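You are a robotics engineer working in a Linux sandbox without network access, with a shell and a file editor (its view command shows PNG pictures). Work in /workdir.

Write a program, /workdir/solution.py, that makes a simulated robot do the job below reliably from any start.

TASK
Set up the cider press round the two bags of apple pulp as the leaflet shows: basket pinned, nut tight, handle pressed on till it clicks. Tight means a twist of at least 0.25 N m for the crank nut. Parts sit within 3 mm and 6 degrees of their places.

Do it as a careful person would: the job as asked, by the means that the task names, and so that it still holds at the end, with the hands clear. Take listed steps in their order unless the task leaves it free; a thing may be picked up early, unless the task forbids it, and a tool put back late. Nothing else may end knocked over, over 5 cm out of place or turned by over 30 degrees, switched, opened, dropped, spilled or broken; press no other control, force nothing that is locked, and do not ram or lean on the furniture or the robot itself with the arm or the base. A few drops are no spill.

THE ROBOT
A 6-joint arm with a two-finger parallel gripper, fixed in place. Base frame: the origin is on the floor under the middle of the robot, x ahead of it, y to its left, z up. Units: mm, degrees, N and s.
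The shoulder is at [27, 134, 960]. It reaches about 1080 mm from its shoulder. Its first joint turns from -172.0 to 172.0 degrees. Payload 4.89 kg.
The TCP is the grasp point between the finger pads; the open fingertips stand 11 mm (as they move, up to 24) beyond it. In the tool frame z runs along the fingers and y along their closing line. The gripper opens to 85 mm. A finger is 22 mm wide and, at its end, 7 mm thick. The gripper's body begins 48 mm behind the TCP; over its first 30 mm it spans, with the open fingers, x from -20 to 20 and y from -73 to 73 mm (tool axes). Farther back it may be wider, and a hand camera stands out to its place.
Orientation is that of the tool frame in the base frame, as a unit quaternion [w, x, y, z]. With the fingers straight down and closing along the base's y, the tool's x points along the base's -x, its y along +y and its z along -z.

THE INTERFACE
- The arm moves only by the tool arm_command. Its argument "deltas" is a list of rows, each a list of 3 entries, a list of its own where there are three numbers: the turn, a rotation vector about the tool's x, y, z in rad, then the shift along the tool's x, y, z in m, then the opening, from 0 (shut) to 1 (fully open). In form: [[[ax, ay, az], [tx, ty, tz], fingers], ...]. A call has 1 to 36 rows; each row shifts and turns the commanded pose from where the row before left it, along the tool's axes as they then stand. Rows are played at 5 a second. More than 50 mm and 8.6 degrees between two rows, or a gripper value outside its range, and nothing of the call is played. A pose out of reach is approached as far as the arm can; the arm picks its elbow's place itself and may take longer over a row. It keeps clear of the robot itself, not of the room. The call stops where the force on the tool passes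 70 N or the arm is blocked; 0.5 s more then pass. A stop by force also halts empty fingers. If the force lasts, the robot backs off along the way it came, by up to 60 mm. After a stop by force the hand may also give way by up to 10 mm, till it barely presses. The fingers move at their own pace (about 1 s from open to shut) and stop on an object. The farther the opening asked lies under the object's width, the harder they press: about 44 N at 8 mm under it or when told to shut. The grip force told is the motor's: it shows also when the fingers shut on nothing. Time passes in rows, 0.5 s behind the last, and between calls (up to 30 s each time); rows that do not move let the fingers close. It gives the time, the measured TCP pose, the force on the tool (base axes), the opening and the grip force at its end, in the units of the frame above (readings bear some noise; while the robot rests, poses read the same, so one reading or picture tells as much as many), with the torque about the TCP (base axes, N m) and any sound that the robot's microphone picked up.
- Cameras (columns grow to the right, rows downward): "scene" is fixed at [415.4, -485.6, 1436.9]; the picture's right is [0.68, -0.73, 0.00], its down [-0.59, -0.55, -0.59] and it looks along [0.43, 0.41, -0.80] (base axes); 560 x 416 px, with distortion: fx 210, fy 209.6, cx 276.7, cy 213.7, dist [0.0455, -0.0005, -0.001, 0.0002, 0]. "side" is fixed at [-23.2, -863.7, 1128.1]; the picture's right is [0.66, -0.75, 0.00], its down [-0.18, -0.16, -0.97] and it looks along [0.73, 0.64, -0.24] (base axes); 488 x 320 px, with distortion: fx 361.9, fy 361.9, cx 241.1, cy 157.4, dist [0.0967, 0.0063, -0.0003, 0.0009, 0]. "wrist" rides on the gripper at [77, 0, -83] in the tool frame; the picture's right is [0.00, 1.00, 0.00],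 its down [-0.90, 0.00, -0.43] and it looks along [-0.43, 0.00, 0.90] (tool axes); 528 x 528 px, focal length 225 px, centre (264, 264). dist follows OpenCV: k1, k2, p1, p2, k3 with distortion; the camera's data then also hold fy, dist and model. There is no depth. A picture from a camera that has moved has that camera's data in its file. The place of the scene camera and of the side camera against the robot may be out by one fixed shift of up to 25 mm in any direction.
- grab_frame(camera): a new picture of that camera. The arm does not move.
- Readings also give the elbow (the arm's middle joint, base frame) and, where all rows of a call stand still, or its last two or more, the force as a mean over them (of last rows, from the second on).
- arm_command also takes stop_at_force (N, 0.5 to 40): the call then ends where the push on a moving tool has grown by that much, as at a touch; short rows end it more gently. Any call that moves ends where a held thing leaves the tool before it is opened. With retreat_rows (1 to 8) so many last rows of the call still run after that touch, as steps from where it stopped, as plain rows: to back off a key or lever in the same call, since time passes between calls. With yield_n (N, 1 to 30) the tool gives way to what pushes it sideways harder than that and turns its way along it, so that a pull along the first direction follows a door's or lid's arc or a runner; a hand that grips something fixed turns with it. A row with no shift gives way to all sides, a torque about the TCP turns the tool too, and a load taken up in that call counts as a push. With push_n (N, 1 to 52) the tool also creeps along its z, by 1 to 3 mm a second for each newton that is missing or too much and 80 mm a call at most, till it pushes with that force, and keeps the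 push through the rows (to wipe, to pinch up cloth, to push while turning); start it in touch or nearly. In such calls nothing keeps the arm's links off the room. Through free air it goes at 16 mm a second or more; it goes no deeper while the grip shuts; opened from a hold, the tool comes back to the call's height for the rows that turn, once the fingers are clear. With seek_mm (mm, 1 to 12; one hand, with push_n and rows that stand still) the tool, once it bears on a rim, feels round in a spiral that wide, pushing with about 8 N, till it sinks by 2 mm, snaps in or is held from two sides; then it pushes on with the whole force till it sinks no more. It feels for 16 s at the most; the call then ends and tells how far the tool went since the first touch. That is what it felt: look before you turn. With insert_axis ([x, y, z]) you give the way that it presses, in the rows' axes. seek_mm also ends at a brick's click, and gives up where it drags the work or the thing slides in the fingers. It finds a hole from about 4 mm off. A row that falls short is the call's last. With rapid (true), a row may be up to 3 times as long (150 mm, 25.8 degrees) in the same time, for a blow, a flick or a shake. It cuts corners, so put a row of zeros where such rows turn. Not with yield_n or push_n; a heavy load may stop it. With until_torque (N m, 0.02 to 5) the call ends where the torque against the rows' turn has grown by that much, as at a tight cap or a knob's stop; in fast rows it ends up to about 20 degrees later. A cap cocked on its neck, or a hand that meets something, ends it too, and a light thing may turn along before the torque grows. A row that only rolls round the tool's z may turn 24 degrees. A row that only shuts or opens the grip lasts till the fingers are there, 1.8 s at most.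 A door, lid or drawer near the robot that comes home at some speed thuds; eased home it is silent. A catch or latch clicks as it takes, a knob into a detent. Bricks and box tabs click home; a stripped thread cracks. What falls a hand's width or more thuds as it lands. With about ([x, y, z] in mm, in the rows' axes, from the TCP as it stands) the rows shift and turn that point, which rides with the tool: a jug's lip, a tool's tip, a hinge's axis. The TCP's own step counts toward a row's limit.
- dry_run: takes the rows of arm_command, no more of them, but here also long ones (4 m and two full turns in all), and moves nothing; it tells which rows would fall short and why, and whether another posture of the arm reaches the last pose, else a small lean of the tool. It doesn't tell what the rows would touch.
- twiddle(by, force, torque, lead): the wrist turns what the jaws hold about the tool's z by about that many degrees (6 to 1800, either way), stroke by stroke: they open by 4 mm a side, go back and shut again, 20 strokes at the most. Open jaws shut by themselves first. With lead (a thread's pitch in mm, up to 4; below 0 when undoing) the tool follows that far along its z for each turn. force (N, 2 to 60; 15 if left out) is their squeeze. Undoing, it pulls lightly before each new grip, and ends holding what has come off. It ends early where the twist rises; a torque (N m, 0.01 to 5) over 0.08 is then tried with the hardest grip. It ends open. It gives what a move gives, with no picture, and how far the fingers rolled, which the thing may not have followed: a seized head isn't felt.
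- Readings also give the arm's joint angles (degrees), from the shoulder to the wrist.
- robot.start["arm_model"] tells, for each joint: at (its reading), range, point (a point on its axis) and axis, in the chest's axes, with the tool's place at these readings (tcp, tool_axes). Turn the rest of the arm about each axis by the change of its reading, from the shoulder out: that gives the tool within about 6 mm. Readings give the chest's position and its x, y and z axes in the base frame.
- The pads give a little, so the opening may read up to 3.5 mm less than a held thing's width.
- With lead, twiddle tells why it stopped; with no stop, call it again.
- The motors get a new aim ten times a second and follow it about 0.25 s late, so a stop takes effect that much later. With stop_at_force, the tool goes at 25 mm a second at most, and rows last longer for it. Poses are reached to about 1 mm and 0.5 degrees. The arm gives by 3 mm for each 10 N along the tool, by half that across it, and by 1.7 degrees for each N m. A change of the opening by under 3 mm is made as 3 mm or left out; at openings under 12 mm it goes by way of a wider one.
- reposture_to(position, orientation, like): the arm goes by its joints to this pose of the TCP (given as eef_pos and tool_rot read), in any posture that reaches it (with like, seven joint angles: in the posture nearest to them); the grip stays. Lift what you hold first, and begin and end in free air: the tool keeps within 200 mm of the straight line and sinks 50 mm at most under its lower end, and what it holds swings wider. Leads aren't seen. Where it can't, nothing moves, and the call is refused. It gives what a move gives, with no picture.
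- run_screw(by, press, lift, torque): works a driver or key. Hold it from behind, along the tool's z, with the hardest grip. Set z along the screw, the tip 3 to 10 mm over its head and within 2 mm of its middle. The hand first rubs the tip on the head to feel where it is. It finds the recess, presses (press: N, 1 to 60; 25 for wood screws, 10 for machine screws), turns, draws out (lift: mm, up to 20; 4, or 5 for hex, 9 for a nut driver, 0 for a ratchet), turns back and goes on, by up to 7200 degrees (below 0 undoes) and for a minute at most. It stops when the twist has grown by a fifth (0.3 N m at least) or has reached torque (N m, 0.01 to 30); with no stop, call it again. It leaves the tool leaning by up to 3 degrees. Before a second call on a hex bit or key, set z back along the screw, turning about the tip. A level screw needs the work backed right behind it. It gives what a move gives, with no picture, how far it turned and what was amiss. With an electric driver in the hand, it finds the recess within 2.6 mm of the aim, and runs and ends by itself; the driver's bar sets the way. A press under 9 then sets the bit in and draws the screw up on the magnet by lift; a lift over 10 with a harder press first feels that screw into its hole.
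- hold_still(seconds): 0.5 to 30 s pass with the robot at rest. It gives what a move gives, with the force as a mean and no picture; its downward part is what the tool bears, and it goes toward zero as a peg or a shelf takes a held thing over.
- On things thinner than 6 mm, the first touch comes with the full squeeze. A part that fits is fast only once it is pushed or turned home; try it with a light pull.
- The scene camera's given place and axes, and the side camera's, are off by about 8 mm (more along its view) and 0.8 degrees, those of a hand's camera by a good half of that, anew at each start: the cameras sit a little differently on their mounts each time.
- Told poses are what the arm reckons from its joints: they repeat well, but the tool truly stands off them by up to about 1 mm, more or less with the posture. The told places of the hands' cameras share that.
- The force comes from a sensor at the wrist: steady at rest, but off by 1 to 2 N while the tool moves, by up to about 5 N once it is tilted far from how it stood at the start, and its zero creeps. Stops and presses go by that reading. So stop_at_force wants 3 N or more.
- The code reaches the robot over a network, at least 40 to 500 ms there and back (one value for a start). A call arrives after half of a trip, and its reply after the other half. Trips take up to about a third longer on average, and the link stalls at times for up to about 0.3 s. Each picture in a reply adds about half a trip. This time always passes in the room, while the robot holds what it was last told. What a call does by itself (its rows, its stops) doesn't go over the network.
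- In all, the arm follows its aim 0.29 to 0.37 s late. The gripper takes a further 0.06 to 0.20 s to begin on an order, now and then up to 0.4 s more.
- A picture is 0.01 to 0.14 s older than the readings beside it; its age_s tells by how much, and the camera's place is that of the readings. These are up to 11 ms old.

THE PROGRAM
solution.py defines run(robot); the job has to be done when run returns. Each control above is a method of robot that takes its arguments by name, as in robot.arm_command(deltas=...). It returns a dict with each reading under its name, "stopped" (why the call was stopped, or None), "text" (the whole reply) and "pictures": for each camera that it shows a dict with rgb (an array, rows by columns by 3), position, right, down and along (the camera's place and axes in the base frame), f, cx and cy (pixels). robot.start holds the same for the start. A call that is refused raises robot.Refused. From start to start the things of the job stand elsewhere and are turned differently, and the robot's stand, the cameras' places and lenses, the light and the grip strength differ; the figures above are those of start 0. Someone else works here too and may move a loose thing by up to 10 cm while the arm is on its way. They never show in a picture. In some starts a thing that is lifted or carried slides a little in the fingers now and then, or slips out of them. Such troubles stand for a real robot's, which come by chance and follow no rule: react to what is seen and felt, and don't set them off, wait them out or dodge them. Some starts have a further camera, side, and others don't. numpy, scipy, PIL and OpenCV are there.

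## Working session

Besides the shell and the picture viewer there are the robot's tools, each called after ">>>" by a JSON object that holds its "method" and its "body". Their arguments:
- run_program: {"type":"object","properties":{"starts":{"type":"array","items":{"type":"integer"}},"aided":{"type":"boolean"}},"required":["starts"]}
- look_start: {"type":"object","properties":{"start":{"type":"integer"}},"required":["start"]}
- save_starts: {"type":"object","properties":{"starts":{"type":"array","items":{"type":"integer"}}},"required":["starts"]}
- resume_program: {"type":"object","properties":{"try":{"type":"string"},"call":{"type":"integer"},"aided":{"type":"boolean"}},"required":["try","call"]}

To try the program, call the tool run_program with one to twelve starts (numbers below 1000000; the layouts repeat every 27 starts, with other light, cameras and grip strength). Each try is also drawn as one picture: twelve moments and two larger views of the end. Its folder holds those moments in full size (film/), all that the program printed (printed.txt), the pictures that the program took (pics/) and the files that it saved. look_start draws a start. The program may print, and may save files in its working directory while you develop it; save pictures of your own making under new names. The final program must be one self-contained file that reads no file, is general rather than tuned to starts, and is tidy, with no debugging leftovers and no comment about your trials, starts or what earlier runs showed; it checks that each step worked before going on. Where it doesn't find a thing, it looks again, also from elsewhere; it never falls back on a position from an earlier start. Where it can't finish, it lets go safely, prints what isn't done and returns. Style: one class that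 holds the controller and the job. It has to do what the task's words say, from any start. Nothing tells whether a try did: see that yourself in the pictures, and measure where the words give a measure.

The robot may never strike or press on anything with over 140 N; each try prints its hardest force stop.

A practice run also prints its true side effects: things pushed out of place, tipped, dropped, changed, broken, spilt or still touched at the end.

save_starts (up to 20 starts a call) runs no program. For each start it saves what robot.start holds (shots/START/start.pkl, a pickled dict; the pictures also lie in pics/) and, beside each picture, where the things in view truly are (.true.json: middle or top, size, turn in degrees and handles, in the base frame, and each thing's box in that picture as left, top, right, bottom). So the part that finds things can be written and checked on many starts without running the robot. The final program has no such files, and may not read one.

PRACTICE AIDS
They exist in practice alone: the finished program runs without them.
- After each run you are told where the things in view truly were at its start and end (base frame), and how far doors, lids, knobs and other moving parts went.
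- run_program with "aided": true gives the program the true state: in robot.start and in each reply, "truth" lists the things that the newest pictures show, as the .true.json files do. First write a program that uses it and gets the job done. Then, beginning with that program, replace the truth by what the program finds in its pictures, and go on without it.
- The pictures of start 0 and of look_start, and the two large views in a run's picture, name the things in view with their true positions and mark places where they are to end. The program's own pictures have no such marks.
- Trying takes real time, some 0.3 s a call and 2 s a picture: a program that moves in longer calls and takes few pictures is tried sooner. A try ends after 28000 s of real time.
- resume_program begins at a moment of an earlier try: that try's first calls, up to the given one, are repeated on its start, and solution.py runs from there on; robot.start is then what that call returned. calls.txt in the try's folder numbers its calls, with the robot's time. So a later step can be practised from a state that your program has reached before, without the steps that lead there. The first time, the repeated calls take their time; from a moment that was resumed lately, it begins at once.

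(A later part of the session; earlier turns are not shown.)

>>> {"method": "run_program", "body": {"starts": [194,195,196,198,199,200,201,202]}}

```text
start 194: the program ran to its end; ended at 902 s after 475 calls; force stops 0; side effects: none; picture: runs/047_start194/film.png
truly, at the start (base frame, mm): press pan middle [532.0, -657.0, 820.0], turned -141.0 degrees; drain grid middle [377.0, -855.0, 746.0], turned -85.0 degrees; apple pulp bag middle [606.0, -452.0, 761.0], turned -159.0 degrees; apple pulp bag middle [138.0, -913.0, 761.0], turned 134.0 degrees; black basket half middle [753.0, -527.0, 770.0], turned 44.0 degrees; red basket half middle [490.0, -391.0, 770.0], turned -133.0 degrees; basket pin middle [724.0, -289.0, 743.0], turned 142.0 degrees; basket pin middle [757.0, -192.0, 743.0], turned 76.0 degrees; pressing board middle [257.0, -633.0, 750.0], turned 166.0 degrees; pressing board middle [322.0, -721.0, 750.0], turned 45.0 degrees; press block middle [201.0, -765.0, 747.0], turned -161.0 degrees; press block middle [114.0, -782.0, 747.0], turned 32.0 degrees; thrust plate middle [770.0, -357.0, 745.0], turned 145.0 degrees; crank nut middle [250.0, -953.0, 750.0], turned -139.0 degrees; crank handle middle [352.0, -567.0, 746.0], turned 88.0 degrees
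truly, at the end (base frame, mm): press pan middle [532.0, -657.0, 820.0], turned -141.0 degrees; drain grid middle [540.0, -667.0, 782.0], turned -46.0 degrees; apple pulp bag middle [559.0, -689.0, 805.0], turned -141.0 degrees; apple pulp bag middle [522.0, -644.0, 805.0], turned 38.0 degrees; black basket half middle [561.0, -690.0, 806.0], turned -141.0 degrees; red basket half middle [522.0, -642.0, 806.0], turned 39.0 degrees; basket pin middle [605.0, -614.0, 823.0], turned -50.0 degrees; basket pin middle [477.0, -717.0, 823.0], turned 115.0 degrees; pressing board middle [558.0, -690.0, 846.0], turned -141.0 degrees; pressing board middle [521.0, -643.0, 846.0], turned 39.0 degrees; press block middle [562.0, -648.0, 857.0], turned -141.0 degrees; press block middle [519.0, -683.0, 857.0], turned 39.0 degrees; thrust plate middle [541.0, -666.0, 879.0], turned 109.0 degrees; crank nut middle [547.0, -667.0, 904.0], turned -4.0 degrees; crank handle middle [587.0, -670.0, 927.0], turned 108.0 degrees
The nut has slipped out of the fingers.
Looking again for: nut.
The crank nut is tightened to 0.49 N m.
The press is set up: basket pinned, nut tight, handle clicked on.

start 195: the program ran to its end; ended at 800 s after 429 calls; force stops 0; side effects: none; picture: runs/047_start195/film.png
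truly, at the start (base frame, mm): press pan middle [451.0, -592.0, 820.0], turned -135.0 degrees; drain grid middle [415.0, -814.0, 746.0], turned -137.0 degrees; apple pulp bag middle [524.0, -441.0, 761.0], turned -62.0 degrees; apple pulp bag middle [168.0, -791.0, 761.0], turned 23.0 degrees; black basket half middle [695.0, -502.0, 770.0], turned -147.0 degrees; red basket half middle [413.0, -358.0, 770.0], turned 33.0 degrees; basket pin middle [580.0, -323.0, 743.0], turned 92.0 degrees; basket pin middle [543.0, -163.0, 743.0], turned -96.0 degrees; pressing board middle [201.0, -607.0, 750.0], turned -165.0 degrees; pressing board middle [331.0, -715.0, 750.0], turned 32.0 degrees; press block middle [70.0, -735.0, 747.0], turned -74.0 degrees; press block middle [215.0, -907.0, 747.0], turned -114.0 degrees; thrust plate middle [743.0, -313.0, 745.0], turned -143.0 degrees; crank nut middle [296.0, -840.0, 750.0], turned 131.0 degrees; crank handle middle [281.0, -427.0, 746.0], turned -109.0 degrees
truly, at the end (base frame, mm): press pan middle [451.0, -592.0, 820.0], turned -135.0 degrees; drain grid middle [460.0, -602.0, 782.0], turned -62.0 degrees; apple pulp bag middle [480.0, -621.0, 805.0], turned -135.0 degrees; apple pulp bag middle [439.0, -581.0, 805.0], turned 46.0 degrees; black basket half middle [482.0, -623.0, 806.0], turned -134.0 degrees; red basket half middle [437.0, -580.0, 806.0], turned 45.0 degrees; basket pin middle [517.0, -542.0, 823.0], turned -43.0 degrees; basket pin middle [402.0, -660.0, 823.0], turned 135.0 degrees; pressing board middle [481.0, -622.0, 846.0], turned -135.0 degrees; pressing board middle [437.0, -579.0, 846.0], turned 45.0 degrees; press block middle [479.0, -581.0, 857.0], turned 45.0 degrees; press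 block middle [439.0, -620.0, 857.0], turned -135.0 degrees; thrust plate middle [460.0, -601.0, 879.0], turned -176.0 degrees; crank nut middle [455.0, -605.0, 904.0], turned -141.0 degrees; crank handle middle [423.0, -631.0, 927.0], turned -144.0 degrees
The crank nut is tightened to 0.43 N m.
The press is set up: basket pinned, nut tight, handle clicked on.

start 196: the program ran to its end; ended at 1030 s after 469 calls; force stops 0; side effects: none; picture: runs/047_start196/film.png
truly, at the start (base frame, mm): press pan middle [727.0, 530.0, 820.0], turned 41.0 degrees; drain grid middle [895.0, 414.0, 746.0], turned -42.0 degrees; apple pulp bag middle [290.0, 714.0, 761.0], turned 37.0 degrees; apple pulp bag middle [974.0, 81.0, 761.0], turned -151.0 degrees; black basket half middle [597.0, 732.0, 770.0], turned 104.0 degrees; red basket half middle [468.0, 529.0, 770.0], turned 147.0 degrees; basket pin middle [326.0, 545.0, 743.0], turned 68.0 degrees; basket pin middle [529.0, 372.0, 743.0], turned 56.0 degrees; pressing board middle [647.0, 370.0, 750.0], turned -57.0 degrees; pressing board middle [775.0, 296.0, 750.0], turned 133.0 degrees; press block middle [823.0, 188.0, 747.0], turned -48.0 degrees; press block middle [990.0, 221.0, 747.0], turned 34.0 degrees; thrust plate middle [425.0, 804.0, 745.0], turned -128.0 degrees; crank nut middle [998.0, 317.0, 750.0], turned 131.0 degrees; crank handle middle [555.0, 328.0, 746.0], turned -135.0 degrees
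truly, at the end (base frame, mm): press pan middle [727.0, 530.0, 820.0], turned 41.0 degrees; drain grid middle [719.0, 540.0, 782.0], turned -108.0 degrees; apple pulp bag middle [698.0, 562.0, 805.0], turned 41.0 degrees; apple pulp bag middle [738.0, 517.0, 805.0], turned -140.0 degrees; black basket half middle [698.0, 564.0, 806.0], turned 41.0 degrees; red basket half middle [739.0, 517.0, 806.0], turned -139.0 degrees; basket pin middle [657.0, 486.0, 823.0], turned 137.0 degrees; basket pin middle [780.0, 594.0, 823.0], turned 143.0 degrees; pressing board middle [738.0, 517.0, 846.0], turned -139.0 degrees; pressing board middle [699.0, 563.0, 846.0], turned 41.0 degrees; press block middle [697.0, 523.0, 857.0], turned -139.0 degrees; press block middle [739.0, 559.0, 857.0], turned 41.0 degrees; thrust plate middle [719.0, 541.0, 879.0], turned -169.0 degrees; crank nut middle [720.0, 533.0, 904.0], turned -83.0 degrees; crank handle middle [725.0, 493.0, 927.0], turned -160.0 degrees
The crank nut is tightened to 0.45 N m.
The press is set up: basket pinned, nut tight, handle clicked on.

start 198: the program ran to its end; ended at 961 s after 474 calls; force stops 0; side effects: none; picture: runs/047_start198/film.png
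truly, at the start (base frame, mm): press pan middle [687.0, -50.0, 820.0], turned -90.0 degrees; drain grid middle [763.0, -276.0, 746.0], turned 103.0 degrees; apple pulp bag middle [624.0, 417.0, 761.0], turned 17.0 degrees; apple pulp bag middle [525.0, -433.0, 761.0], turned 68.0 degrees; black basket half middle [790.0, 200.0, 770.0], turned -180.0 degrees; red basket half middle [519.0, 191.0, 770.0], turned 150.0 degrees; basket pin middle [852.0, -18.0, 743.0], turned -64.0 degrees; basket pin middle [510.0, 353.0, 743.0], turned 46.0 degrees; pressing board middle [478.0, -221.0, 750.0], turned 103.0 degrees; pressing board middle [641.0, -221.0, 750.0], turned 86.0 degrees; press block middle [528.0, -46.0, 747.0], turned -178.0 degrees; press block middle [606.0, -328.0, 747.0], turned 104.0 degrees; thrust plate middle [680.0, 295.0, 745.0], turned -90.0 degrees; crank nut middle [716.0, -476.0, 750.0], turned -45.0 degrees; crank handle middle [544.0, 69.0, 746.0], turned -63.0 degrees
truly, at the end (base frame, mm): press pan middle [687.0, -50.0, 820.0], turned -90.0 degrees; drain grid middle [701.0, -50.0, 782.0], turned 149.0 degrees; apple pulp bag middle [728.0, -51.0, 805.0], turned -90.0 degrees; apple pulp bag middle [670.0, -51.0, 805.0], turned 90.0 degrees; black basket half middle [731.0, -51.0, 806.0], turned -90.0 degrees; red basket half middle [669.0, -50.0, 806.0], turned 90.0 degrees; basket pin middle [699.0, -132.0, 823.0], turned 153.0 degrees; basket pin middle [700.0, 32.0, 823.0], turned 7.0 degrees; pressing board middle [729.0, -50.0, 846.0], turned -90.0 degrees; pressing board middle [669.0, -51.0, 846.0], turned 90.0 degrees; press block middle [699.0, -78.0, 857.0], turned -90.0 degrees; press block middle [699.0, -23.0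, 857.0], turned -90.0 degrees; thrust plate middle [699.0, -50.0, 879.0], turned -118.0 degrees; crank nut middle [706.0, -52.0, 904.0], turned -17.0 degrees; crank handle middle [745.0, -64.0, 927.0], turned -68.0 degrees
Looking again for: black half.
Looking again for: pin.
The crank nut is tightened to 0.51 N m.
The press is set up: basket pinned, nut tight, handle clicked on.

start 199: the program ran to its end; ended at 932 s after 482 calls; force stops 0; side effects: none; picture: runs/047_start199/film.png
truly, at the start (base frame, mm): press pan middle [415.0, -556.0, 820.0], turned -135.0 degrees; drain grid middle [349.0, -743.0, 746.0], turned -131.0 degrees; apple pulp bag middle [562.0, -415.0, 761.0], turned -129.0 degrees; apple pulp bag middle [52.0, -778.0, 761.0], turned -178.0 degrees; black basket half middle [678.0, -503.0, 770.0], turned 41.0 degrees; red basket half middle [421.0, -335.0, 770.0], turned 137.0 degrees; basket pin middle [629.0, -341.0, 743.0], turned 153.0 degrees; basket pin middle [588.0, -306.0, 743.0], turned 122.0 degrees; pressing board middle [160.0, -555.0, 750.0], turned -19.0 degrees; pressing board middle [260.0, -656.0, 750.0], turned 50.0 degrees; press block middle [80.0, -659.0, 747.0], turned -154.0 degrees; press block middle [402.0, -955.0, 747.0], turned -55.0 degrees; thrust plate middle [771.0, -265.0, 745.0], turned -82.0 degrees; crank nut middle [151.0, -905.0, 750.0], turned -38.0 degrees; crank handle middle [304.0, -848.0, 746.0], turned 163.0 degrees
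truly, at the end (base frame, mm): press pan middle [415.0, -556.0, 820.0], turned -135.0 degrees; drain grid middle [425.0, -565.0, 782.0], turned -88.0 degrees; apple pulp bag middle [445.0, -586.0, 805.0], turned -135.0 degrees; apple pulp bag middle [404.0, -544.0, 805.0], turned 45.0 degrees; black basket half middle [447.0, -587.0, 806.0], turned -135.0 degrees; red basket half middle [403.0, -543.0, 806.0], turned 45.0 degrees; basket pin middle [367.0, -623.0, 823.0], turned 159.0 degrees; basket pin middle [483.0, -507.0, 823.0], turned -22.0 degrees; pressing board middle [403.0, -544.0, 846.0], turned 45.0 degrees; pressing board middle [446.0, -586.0, 846.0], turned -135.0 degrees; press block middle [443.0, -545.0, 857.0], turned -134.0 degrees; press block middle [404.0, -585.0, 857.0], turned 45.0 degrees; thrust plate middle [425.0, -565.0, 879.0], turned -125.0 degrees; crank nut middle [431.0, -564.0, 904.0], turned 17.0 degrees; crank handle middle [469.0, -552.0, 927.0], turned 111.0 degrees
The crank nut is tightened to 0.47 N m.
The press is set up: basket pinned, nut tight, handle clicked on.

start 200: the program ran to its end; ended at 1061 s after 554 calls; force stops 0; side effects: none; picture: runs/047_start200/film.png
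truly, at the start (base frame, mm): press pan middle [446.0, -562.0, 820.0], turned -138.0 degrees; drain grid middle [347.0, -754.0, 746.0], turned 144.0 degrees; apple pulp bag middle [617.0, -330.0, 761.0], turned -137.0 degrees; apple pulp bag middle [182.0, -717.0, 761.0], turned 135.0 degrees; black basket half middle [666.0, -444.0, 770.0], turned -119.0 degrees; red basket half middle [493.0, -277.0, 770.0], turned 27.0 degrees; basket pin middle [349.0, -395.0, 743.0], turned -154.0 degrees; basket pin middle [638.0, -126.0, 743.0], turned -32.0 degrees; pressing board middle [291.0, -474.0, 750.0], turned -133.0 degrees; pressing board middle [99.0, -596.0, 750.0], turned -26.0 degrees; press block middle [108.0, -754.0, 747.0], turned 22.0 degrees; press block middle [163.0, -863.0, 747.0], turned 110.0 degrees; thrust plate middle [799.0, -308.0, 745.0], turned 24.0 degrees; crank nut middle [293.0, -945.0, 750.0], turned -89.0 degrees; crank handle middle [201.0, -565.0, 746.0], turned 145.0 degrees
truly, at the end (base frame, mm): press pan middle [446.0, -562.0, 820.0], turned -138.0 degrees; drain grid middle [454.0, -572.0, 782.0], turned 157.0 degrees; apple pulp bag middle [472.0, -593.0, 805.0], turned -138.0 degrees; apple pulp bag middle [434.0, -548.0, 805.0], turned 42.0 degrees; black basket half middle [474.0, -594.0, 806.0], turned -139.0 degrees; red basket half middle [433.0, -548.0, 806.0], turned 42.0 degrees; basket pin middle [515.0, -517.0, 823.0], turned -55.0 degrees; basket pin middle [392.0, -625.0, 823.0], turned 153.0 degrees; pressing board middle [473.0, -593.0, 846.0], turned -138.0 degrees; pressing board middle [434.0, -549.0, 846.0], turned 42.0 degrees; press block middle [433.0, -590.0, 857.0], turned 42.0 degrees; press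 block middle [474.0, -552.0, 857.0], turned -138.0 degrees; thrust plate middle [454.0, -571.0, 879.0], turned -9.0 degrees; crank nut middle [448.0, -570.0, 904.0], turned 165.0 degrees; crank handle middle [409.0, -559.0, 927.0], turned 100.0 degrees
Looking again for: grid.
The black half has slipped out of the fingers.
Looking again for: black half.
The block has slipped out of the fingers.
Looking again for: block.
The nut has slipped out of the fingers.
Looking again for: nut.
The nut has slipped out of the fingers.
Looking again for: nut.
The crank nut is tightened to 0.49 N m.
The press is set up: basket pinned, nut tight, handle clicked on.

start 201: the program ran to its end; ended at 1131 s after 504 calls; force stops 0; side effects: none; picture: runs/047_start201/film.png
truly, at the start (base frame, mm): press pan middle [789.0, 157.0, 820.0], turned -89.0 degrees; drain grid middle [905.0, -49.0, 746.0], turned -88.0 degrees; apple pulp bag middle [812.0, 298.0, 761.0], turned -178.0 degrees; apple pulp bag middle [887.0, -287.0, 761.0], turned -114.0 degrees; black basket half middle [924.0, 444.0, 770.0], turned 88.0 degrees; red basket half middle [664.0, 367.0, 770.0], turned 96.0 degrees; basket pin middle [636.0, 545.0, 743.0], turned -95.0 degrees; basket pin middle [729.0, 585.0, 743.0], turned -177.0 degrees; pressing board middle [593.0, 49.0, 750.0], turned 163.0 degrees; pressing board middle [791.0, -61.0, 750.0], turned 98.0 degrees; press block middle [612.0, 161.0, 747.0], turned -63.0 degrees; press block middle [716.0, -197.0, 747.0], turned 104.0 degrees; thrust plate middle [780.0, 495.0, 745.0], turned -90.0 degrees; crank nut middle [1010.0, -140.0, 750.0], turned 89.0 degrees; crank handle middle [603.0, -212.0, 746.0], turned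 -99.0 degrees
truly, at the end (base frame, mm): press pan middle [789.0, 157.0, 820.0], turned -89.0 degrees; drain grid middle [803.0, 157.0, 782.0], turned -41.0 degrees; apple pulp bag middle [830.0, 158.0, 805.0], turned -89.0 degrees; apple pulp bag middle [773.0, 157.0, 805.0], turned 89.0 degrees; black basket half middle [833.0, 158.0, 806.0], turned -89.0 degrees; red basket half middle [772.0, 157.0, 806.0], turned 91.0 degrees; basket pin middle [801.0, 240.0, 823.0], turned 16.0 degrees; basket pin middle [803.0, 75.0, 823.0], turned 171.0 degrees; pressing board middle [832.0, 157.0, 846.0], turned -89.0 degrees; pressing board middle [772.0, 157.0, 846.0], turned 91.0 degrees; press block middle [801.0, 185.0, 857.0], turned -89.0 degrees; press block middle [801.0, 129.0, 857.0], turned 91.0 degrees; thrust plate middle [801.0, 157.0, 879.0], turned -116.0 degrees; crank nut middle [809.0, 159.0, 904.0], turned 15.0 degrees; crank handle middle [848.0, 170.0, 927.0], turned -68.0 degrees
Looking again for: bag.
The bag has slipped out of the fingers.
Looking again for: bag.
The crank nut is tightened to 0.49 N m.
The press is set up: basket pinned, nut tight, handle clicked on.

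start 202: the program ran to its end; ended at 953 s after 466 calls; force stops 0; side effects: none; picture: runs/047_start202/film.png
truly, at the start (base frame, mm): press pan middle [648.0, 494.0, 820.0], turned -44.0 degrees; drain grid middle [821.0, 406.0, 746.0], turned -51.0 degrees; apple pulp bag middle [311.0, 525.0, 761.0], turned -50.0 degrees; apple pulp bag middle [848.0, 141.0, 761.0], turned 92.0 degrees; black basket half middle [523.0, 695.0, 770.0], turned 89.0 degrees; red basket half middle [402.0, 582.0, 770.0], turned 143.0 degrees; basket pin middle [401.0, 429.0, 743.0], turned 177.0 degrees; basket pin middle [588.0, 803.0, 743.0], turned 27.0 degrees; pressing board middle [519.0, 352.0, 750.0], turned -63.0 degrees; pressing board middle [750.0, 294.0, 750.0], turned 139.0 degrees; press block middle [608.0, 257.0, 747.0], turned -20.0 degrees; press block middle [973.0, 399.0, 747.0], turned 36.0 degrees; thrust plate middle [385.0, 842.0, 745.0], turned 133.0 degrees; crank nut middle [928.0, 316.0, 750.0], turned 26.0 degrees; crank handle middle [659.0, 205.0, 746.0], turned 68.0 degrees
truly, at the end (base frame, mm): press pan middle [648.0, 494.0, 820.0], turned -44.0 degrees; drain grid middle [658.0, 502.0, 782.0], turned -49.0 degrees; apple pulp bag middle [638.0, 483.0, 805.0], turned 136.0 degrees; apple pulp bag middle [677.0, 523.0, 805.0], turned -44.0 degrees; black basket half middle [679.0, 526.0, 806.0], turned -44.0 degrees; red basket half middle [637.0, 481.0, 806.0], turned 136.0 degrees; basket pin middle [599.0, 560.0, 823.0], turned 47.0 degrees; basket pin middle [717.0, 446.0, 823.0], turned -150.0 degrees; pressing board middle [678.0, 525.0, 846.0], turned -44.0 degrees; pressing board middle [636.0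, 482.0, 846.0], turned 136.0 degrees; press block middle [637.0, 522.0, 857.0], turned -44.0 degrees; press block middle [678.0, 483.0, 857.0], turned 135.0 degrees; thrust plate middle [657.0, 503.0, 879.0], turned 106.0 degrees; crank nut middle [654.0, 509.0, 904.0], turned 123.0 degrees; crank handle middle [632.0, 542.0, 927.0], turned -43.0 degrees
Looking again for: grid.
The crank nut is tightened to 0.53 N m.
The press is set up: basket pinned, nut tight, handle clicked on.
```

```bash
cd /workdir; cat > tmp/e.txt <<'E'
194|532 -657 820 -141|540 -667 782 -46|559 -689 805 -141|522 -644 805 38|561 -690 806 -141|522 -642 806 39|605 -614 823 -50|477 -717 823 115|558 -690 846 -141|521 -643 846 39|562 -648 857 -141|519 -683 857 39|541 -666 879 109|547 -667 904 -4|587 -670 927 108
195|451 -592 820 -135|460 -602 782 -62|480 -621 805 -135|439 -581 805 46|482 -623 806 -134|437 -580 806 45|517 -542 823 -43|402 -660 823 135|481 -622 846 -135|437 -579 846 45|479 -581 857 45|439 -620 857 -135|460 -601 879 -176|455 -605 904 -141|423 -631 927 -144
196|727 530 820 41|719 540 782 -108|698 562 805 41|738 517 805 -140|698 564 806 41|739 517 806 -139|657 486 823 137|780 594 823 143|738 517 846 -139|699 563 846 41|697 523 857 -139|739 559 857 41|719 541 879 -169|720 533 904 -83|725 493 927 -160
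198|687 -50 820 -90|701 -50 782 149|728 -51 805 -90|670 -51 805 90|731 -51 806 -90|669 -50 806 90|699 -132 823 153|700 32 823 7|729 -50 846 -90|669 -51 846 90|699 -78 857 -90|699 -23 857 -90|699 -50 879 -118|706 -52 904 -17|745 -64 927 -68
199|415 -556 820 -135|425 -565 782 -88|445 -586 805 -135|404 -544 805 45|447 -587 806 -135|403 -543 806 45|367 -623 823 159|483 -507 823 -22|403 -544 846 45|446 -586 846 -135|443 -545 857 -134|404 -585 857 45|425 -565 879 -125|431 -564 904 17|469 -552 927 111
200|446 -562 820 -138|454 -572 782 157|472 -593 805 -138|434 -548 805 42|474 -594 806 -139|433 -548 806 42|515 -517 823 -55|392 -625 823 153|473 -593 846 -138|434 -549 846 42|433 -590 857 42|474 -552 857 -138|454 -571 879 -9|448 -570 904 165|409 -559 927 100
201|789 157 820 -89|803 157 782 -41|830 158 805 -89|773 157 805 89|833 158 806 -89|772 157 806 91|801 240 823 16|803 75 823 171|832 157 846 -89|772 157 846 91|801 185 857 -89|801 129 857 91|801 157 879 -116|809 159 904 15|848 170 927 -68
202|648 494 820 -44|658 502 782 -49|638 483 805 136|677 523 805 -44|679 526 806 -44|637 481 806 136|599 560 823 47|717 446 823 -150|678 525 846 -44|636 482 846 136|637 522 857 -44|678 483 857 135|657 503 879 106|654 509 904 123|632 542 927 -43
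E
python3 dev/judge.py < tmp/e.txt; grep -q '^194|' dev/ends.txt || cat tmp/e.txt >> dev/ends.txt; cmp solution.py tmp/final_046.py && cmp solution.py runs/047_start202/solution.py && echo same; grep -n "^class \|^def run\|open(\|pickle\|NOTE\|truth\|^import\|^from" solution.py; sed -n 1,22p solution.py; tail -12 solution.py
```

```text
194 worst pin 1.9, black 1.8, block 1.7 | angle 1 OK
195 worst board 2.0, block 1.5, pin 1.5 | angle 1 OK
196 worst block 1.8, bag 1.5, plate 1.4 | angle 1 OK
198 worst bag 1.4, block 1.3, board 1.3 | angle 0 OK
199 worst handle 1.4, black 1.2, nut 1.2 | angle 1 OK
200 worst pin 2.1, bag 2.1, bag 2.1 | angle 1 OK
201 worst block 1.3, grid 1.2, red 1.0 | angle 2 OK
202 worst handle 1.9, grid 1.6, bag 1.6 | angle 1 OK
same
8:import math
9:from contextlib import suppress
10:from functools import lru_cache
11:from itertools import product
12:from types import SimpleNamespace
14:import cv2
15:import numpy as np
16:from scipy.ndimage import gaussian_filter, maximum_filter1d
17:from scipy.spatial import ConvexHull, cKDTree
18:from scipy.spatial.transform import Rotation
1039:class CiderPress:
2100:def run(robot):
"""Sets up a cider press round two bags of apple pulp, in the leaflet's order.

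Every part has a mesh model. Parts are found by colour and outline in the wrist camera's pictures
and located by fitting the model's edges; the same fit calibrates the camera and tells how a part
sits in the fingers. Grasps and paths are chosen against the arm's reach and a height map of the
table. Units: mm, degrees, N. Poses are 4 x 4 matrices.
"""
import math
from contextlib import suppress
from functools import lru_cache
from itertools import product
from types import SimpleNamespace

import cv2
import numpy as np
from scipy.ndimage import gaussian_filter, maximum_filter1d
from scipy.spatial import ConvexHull, cKDTree
from scipy.spatial.transform import Rotation


# ---------------------------------------------------------------- poses

            self.aim = self.tool
        self.withdraw()
        undone = [step.label for step in self.steps
                  if step.thing is None or step.leeway > 3 and not self.is_within(step, 3)]
        if undone:
            print(f"Not in place: {', '.join(undone)}.")
        else:
            print("The press is set up: basket pinned, nut tight, handle clicked on.")


def run(robot):
    CiderPress(robot).run()
```

View /workdir/runs/047_start200/film.png

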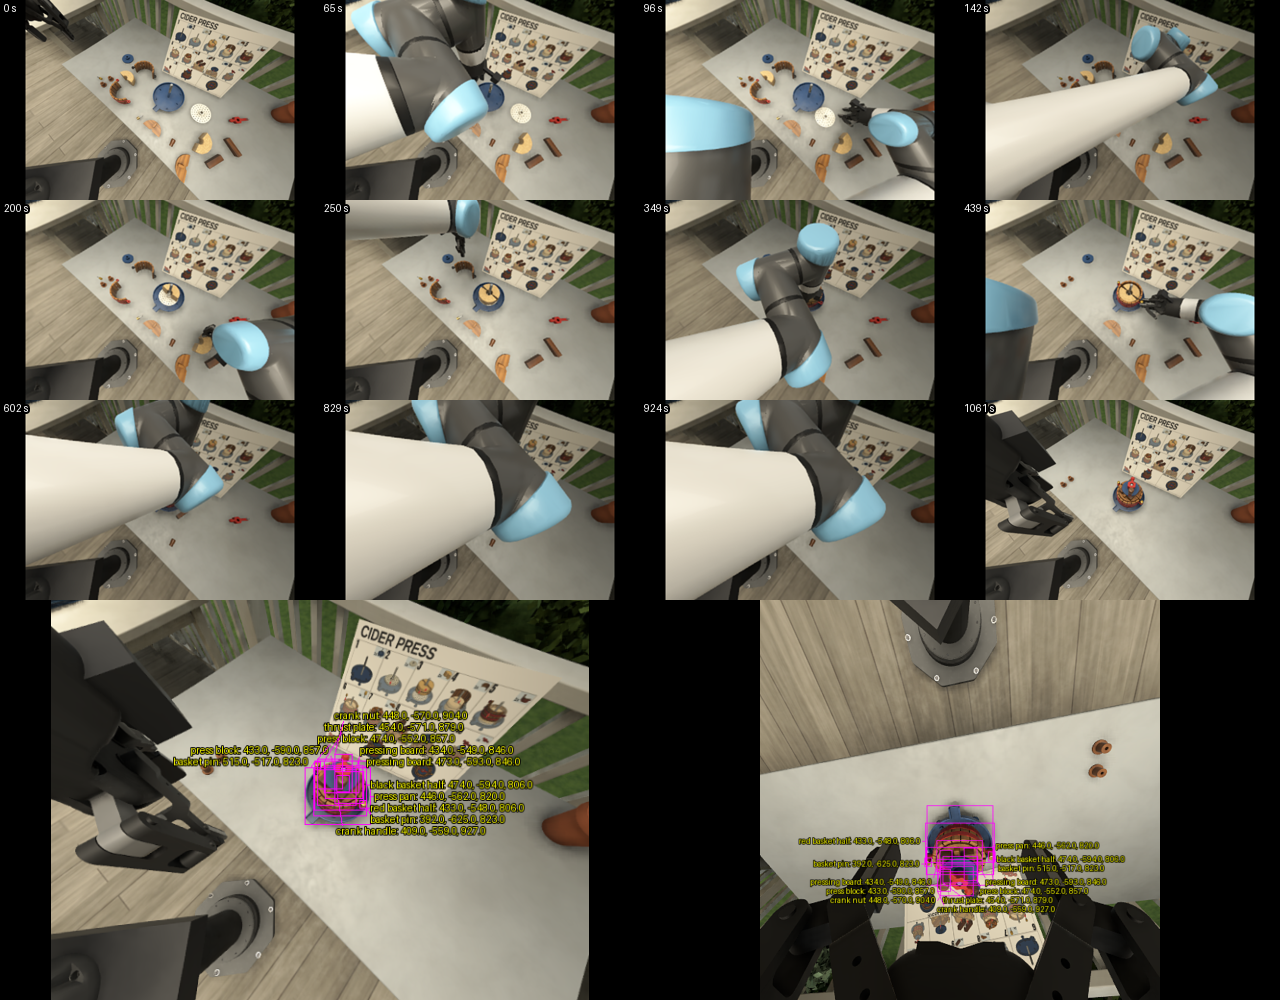

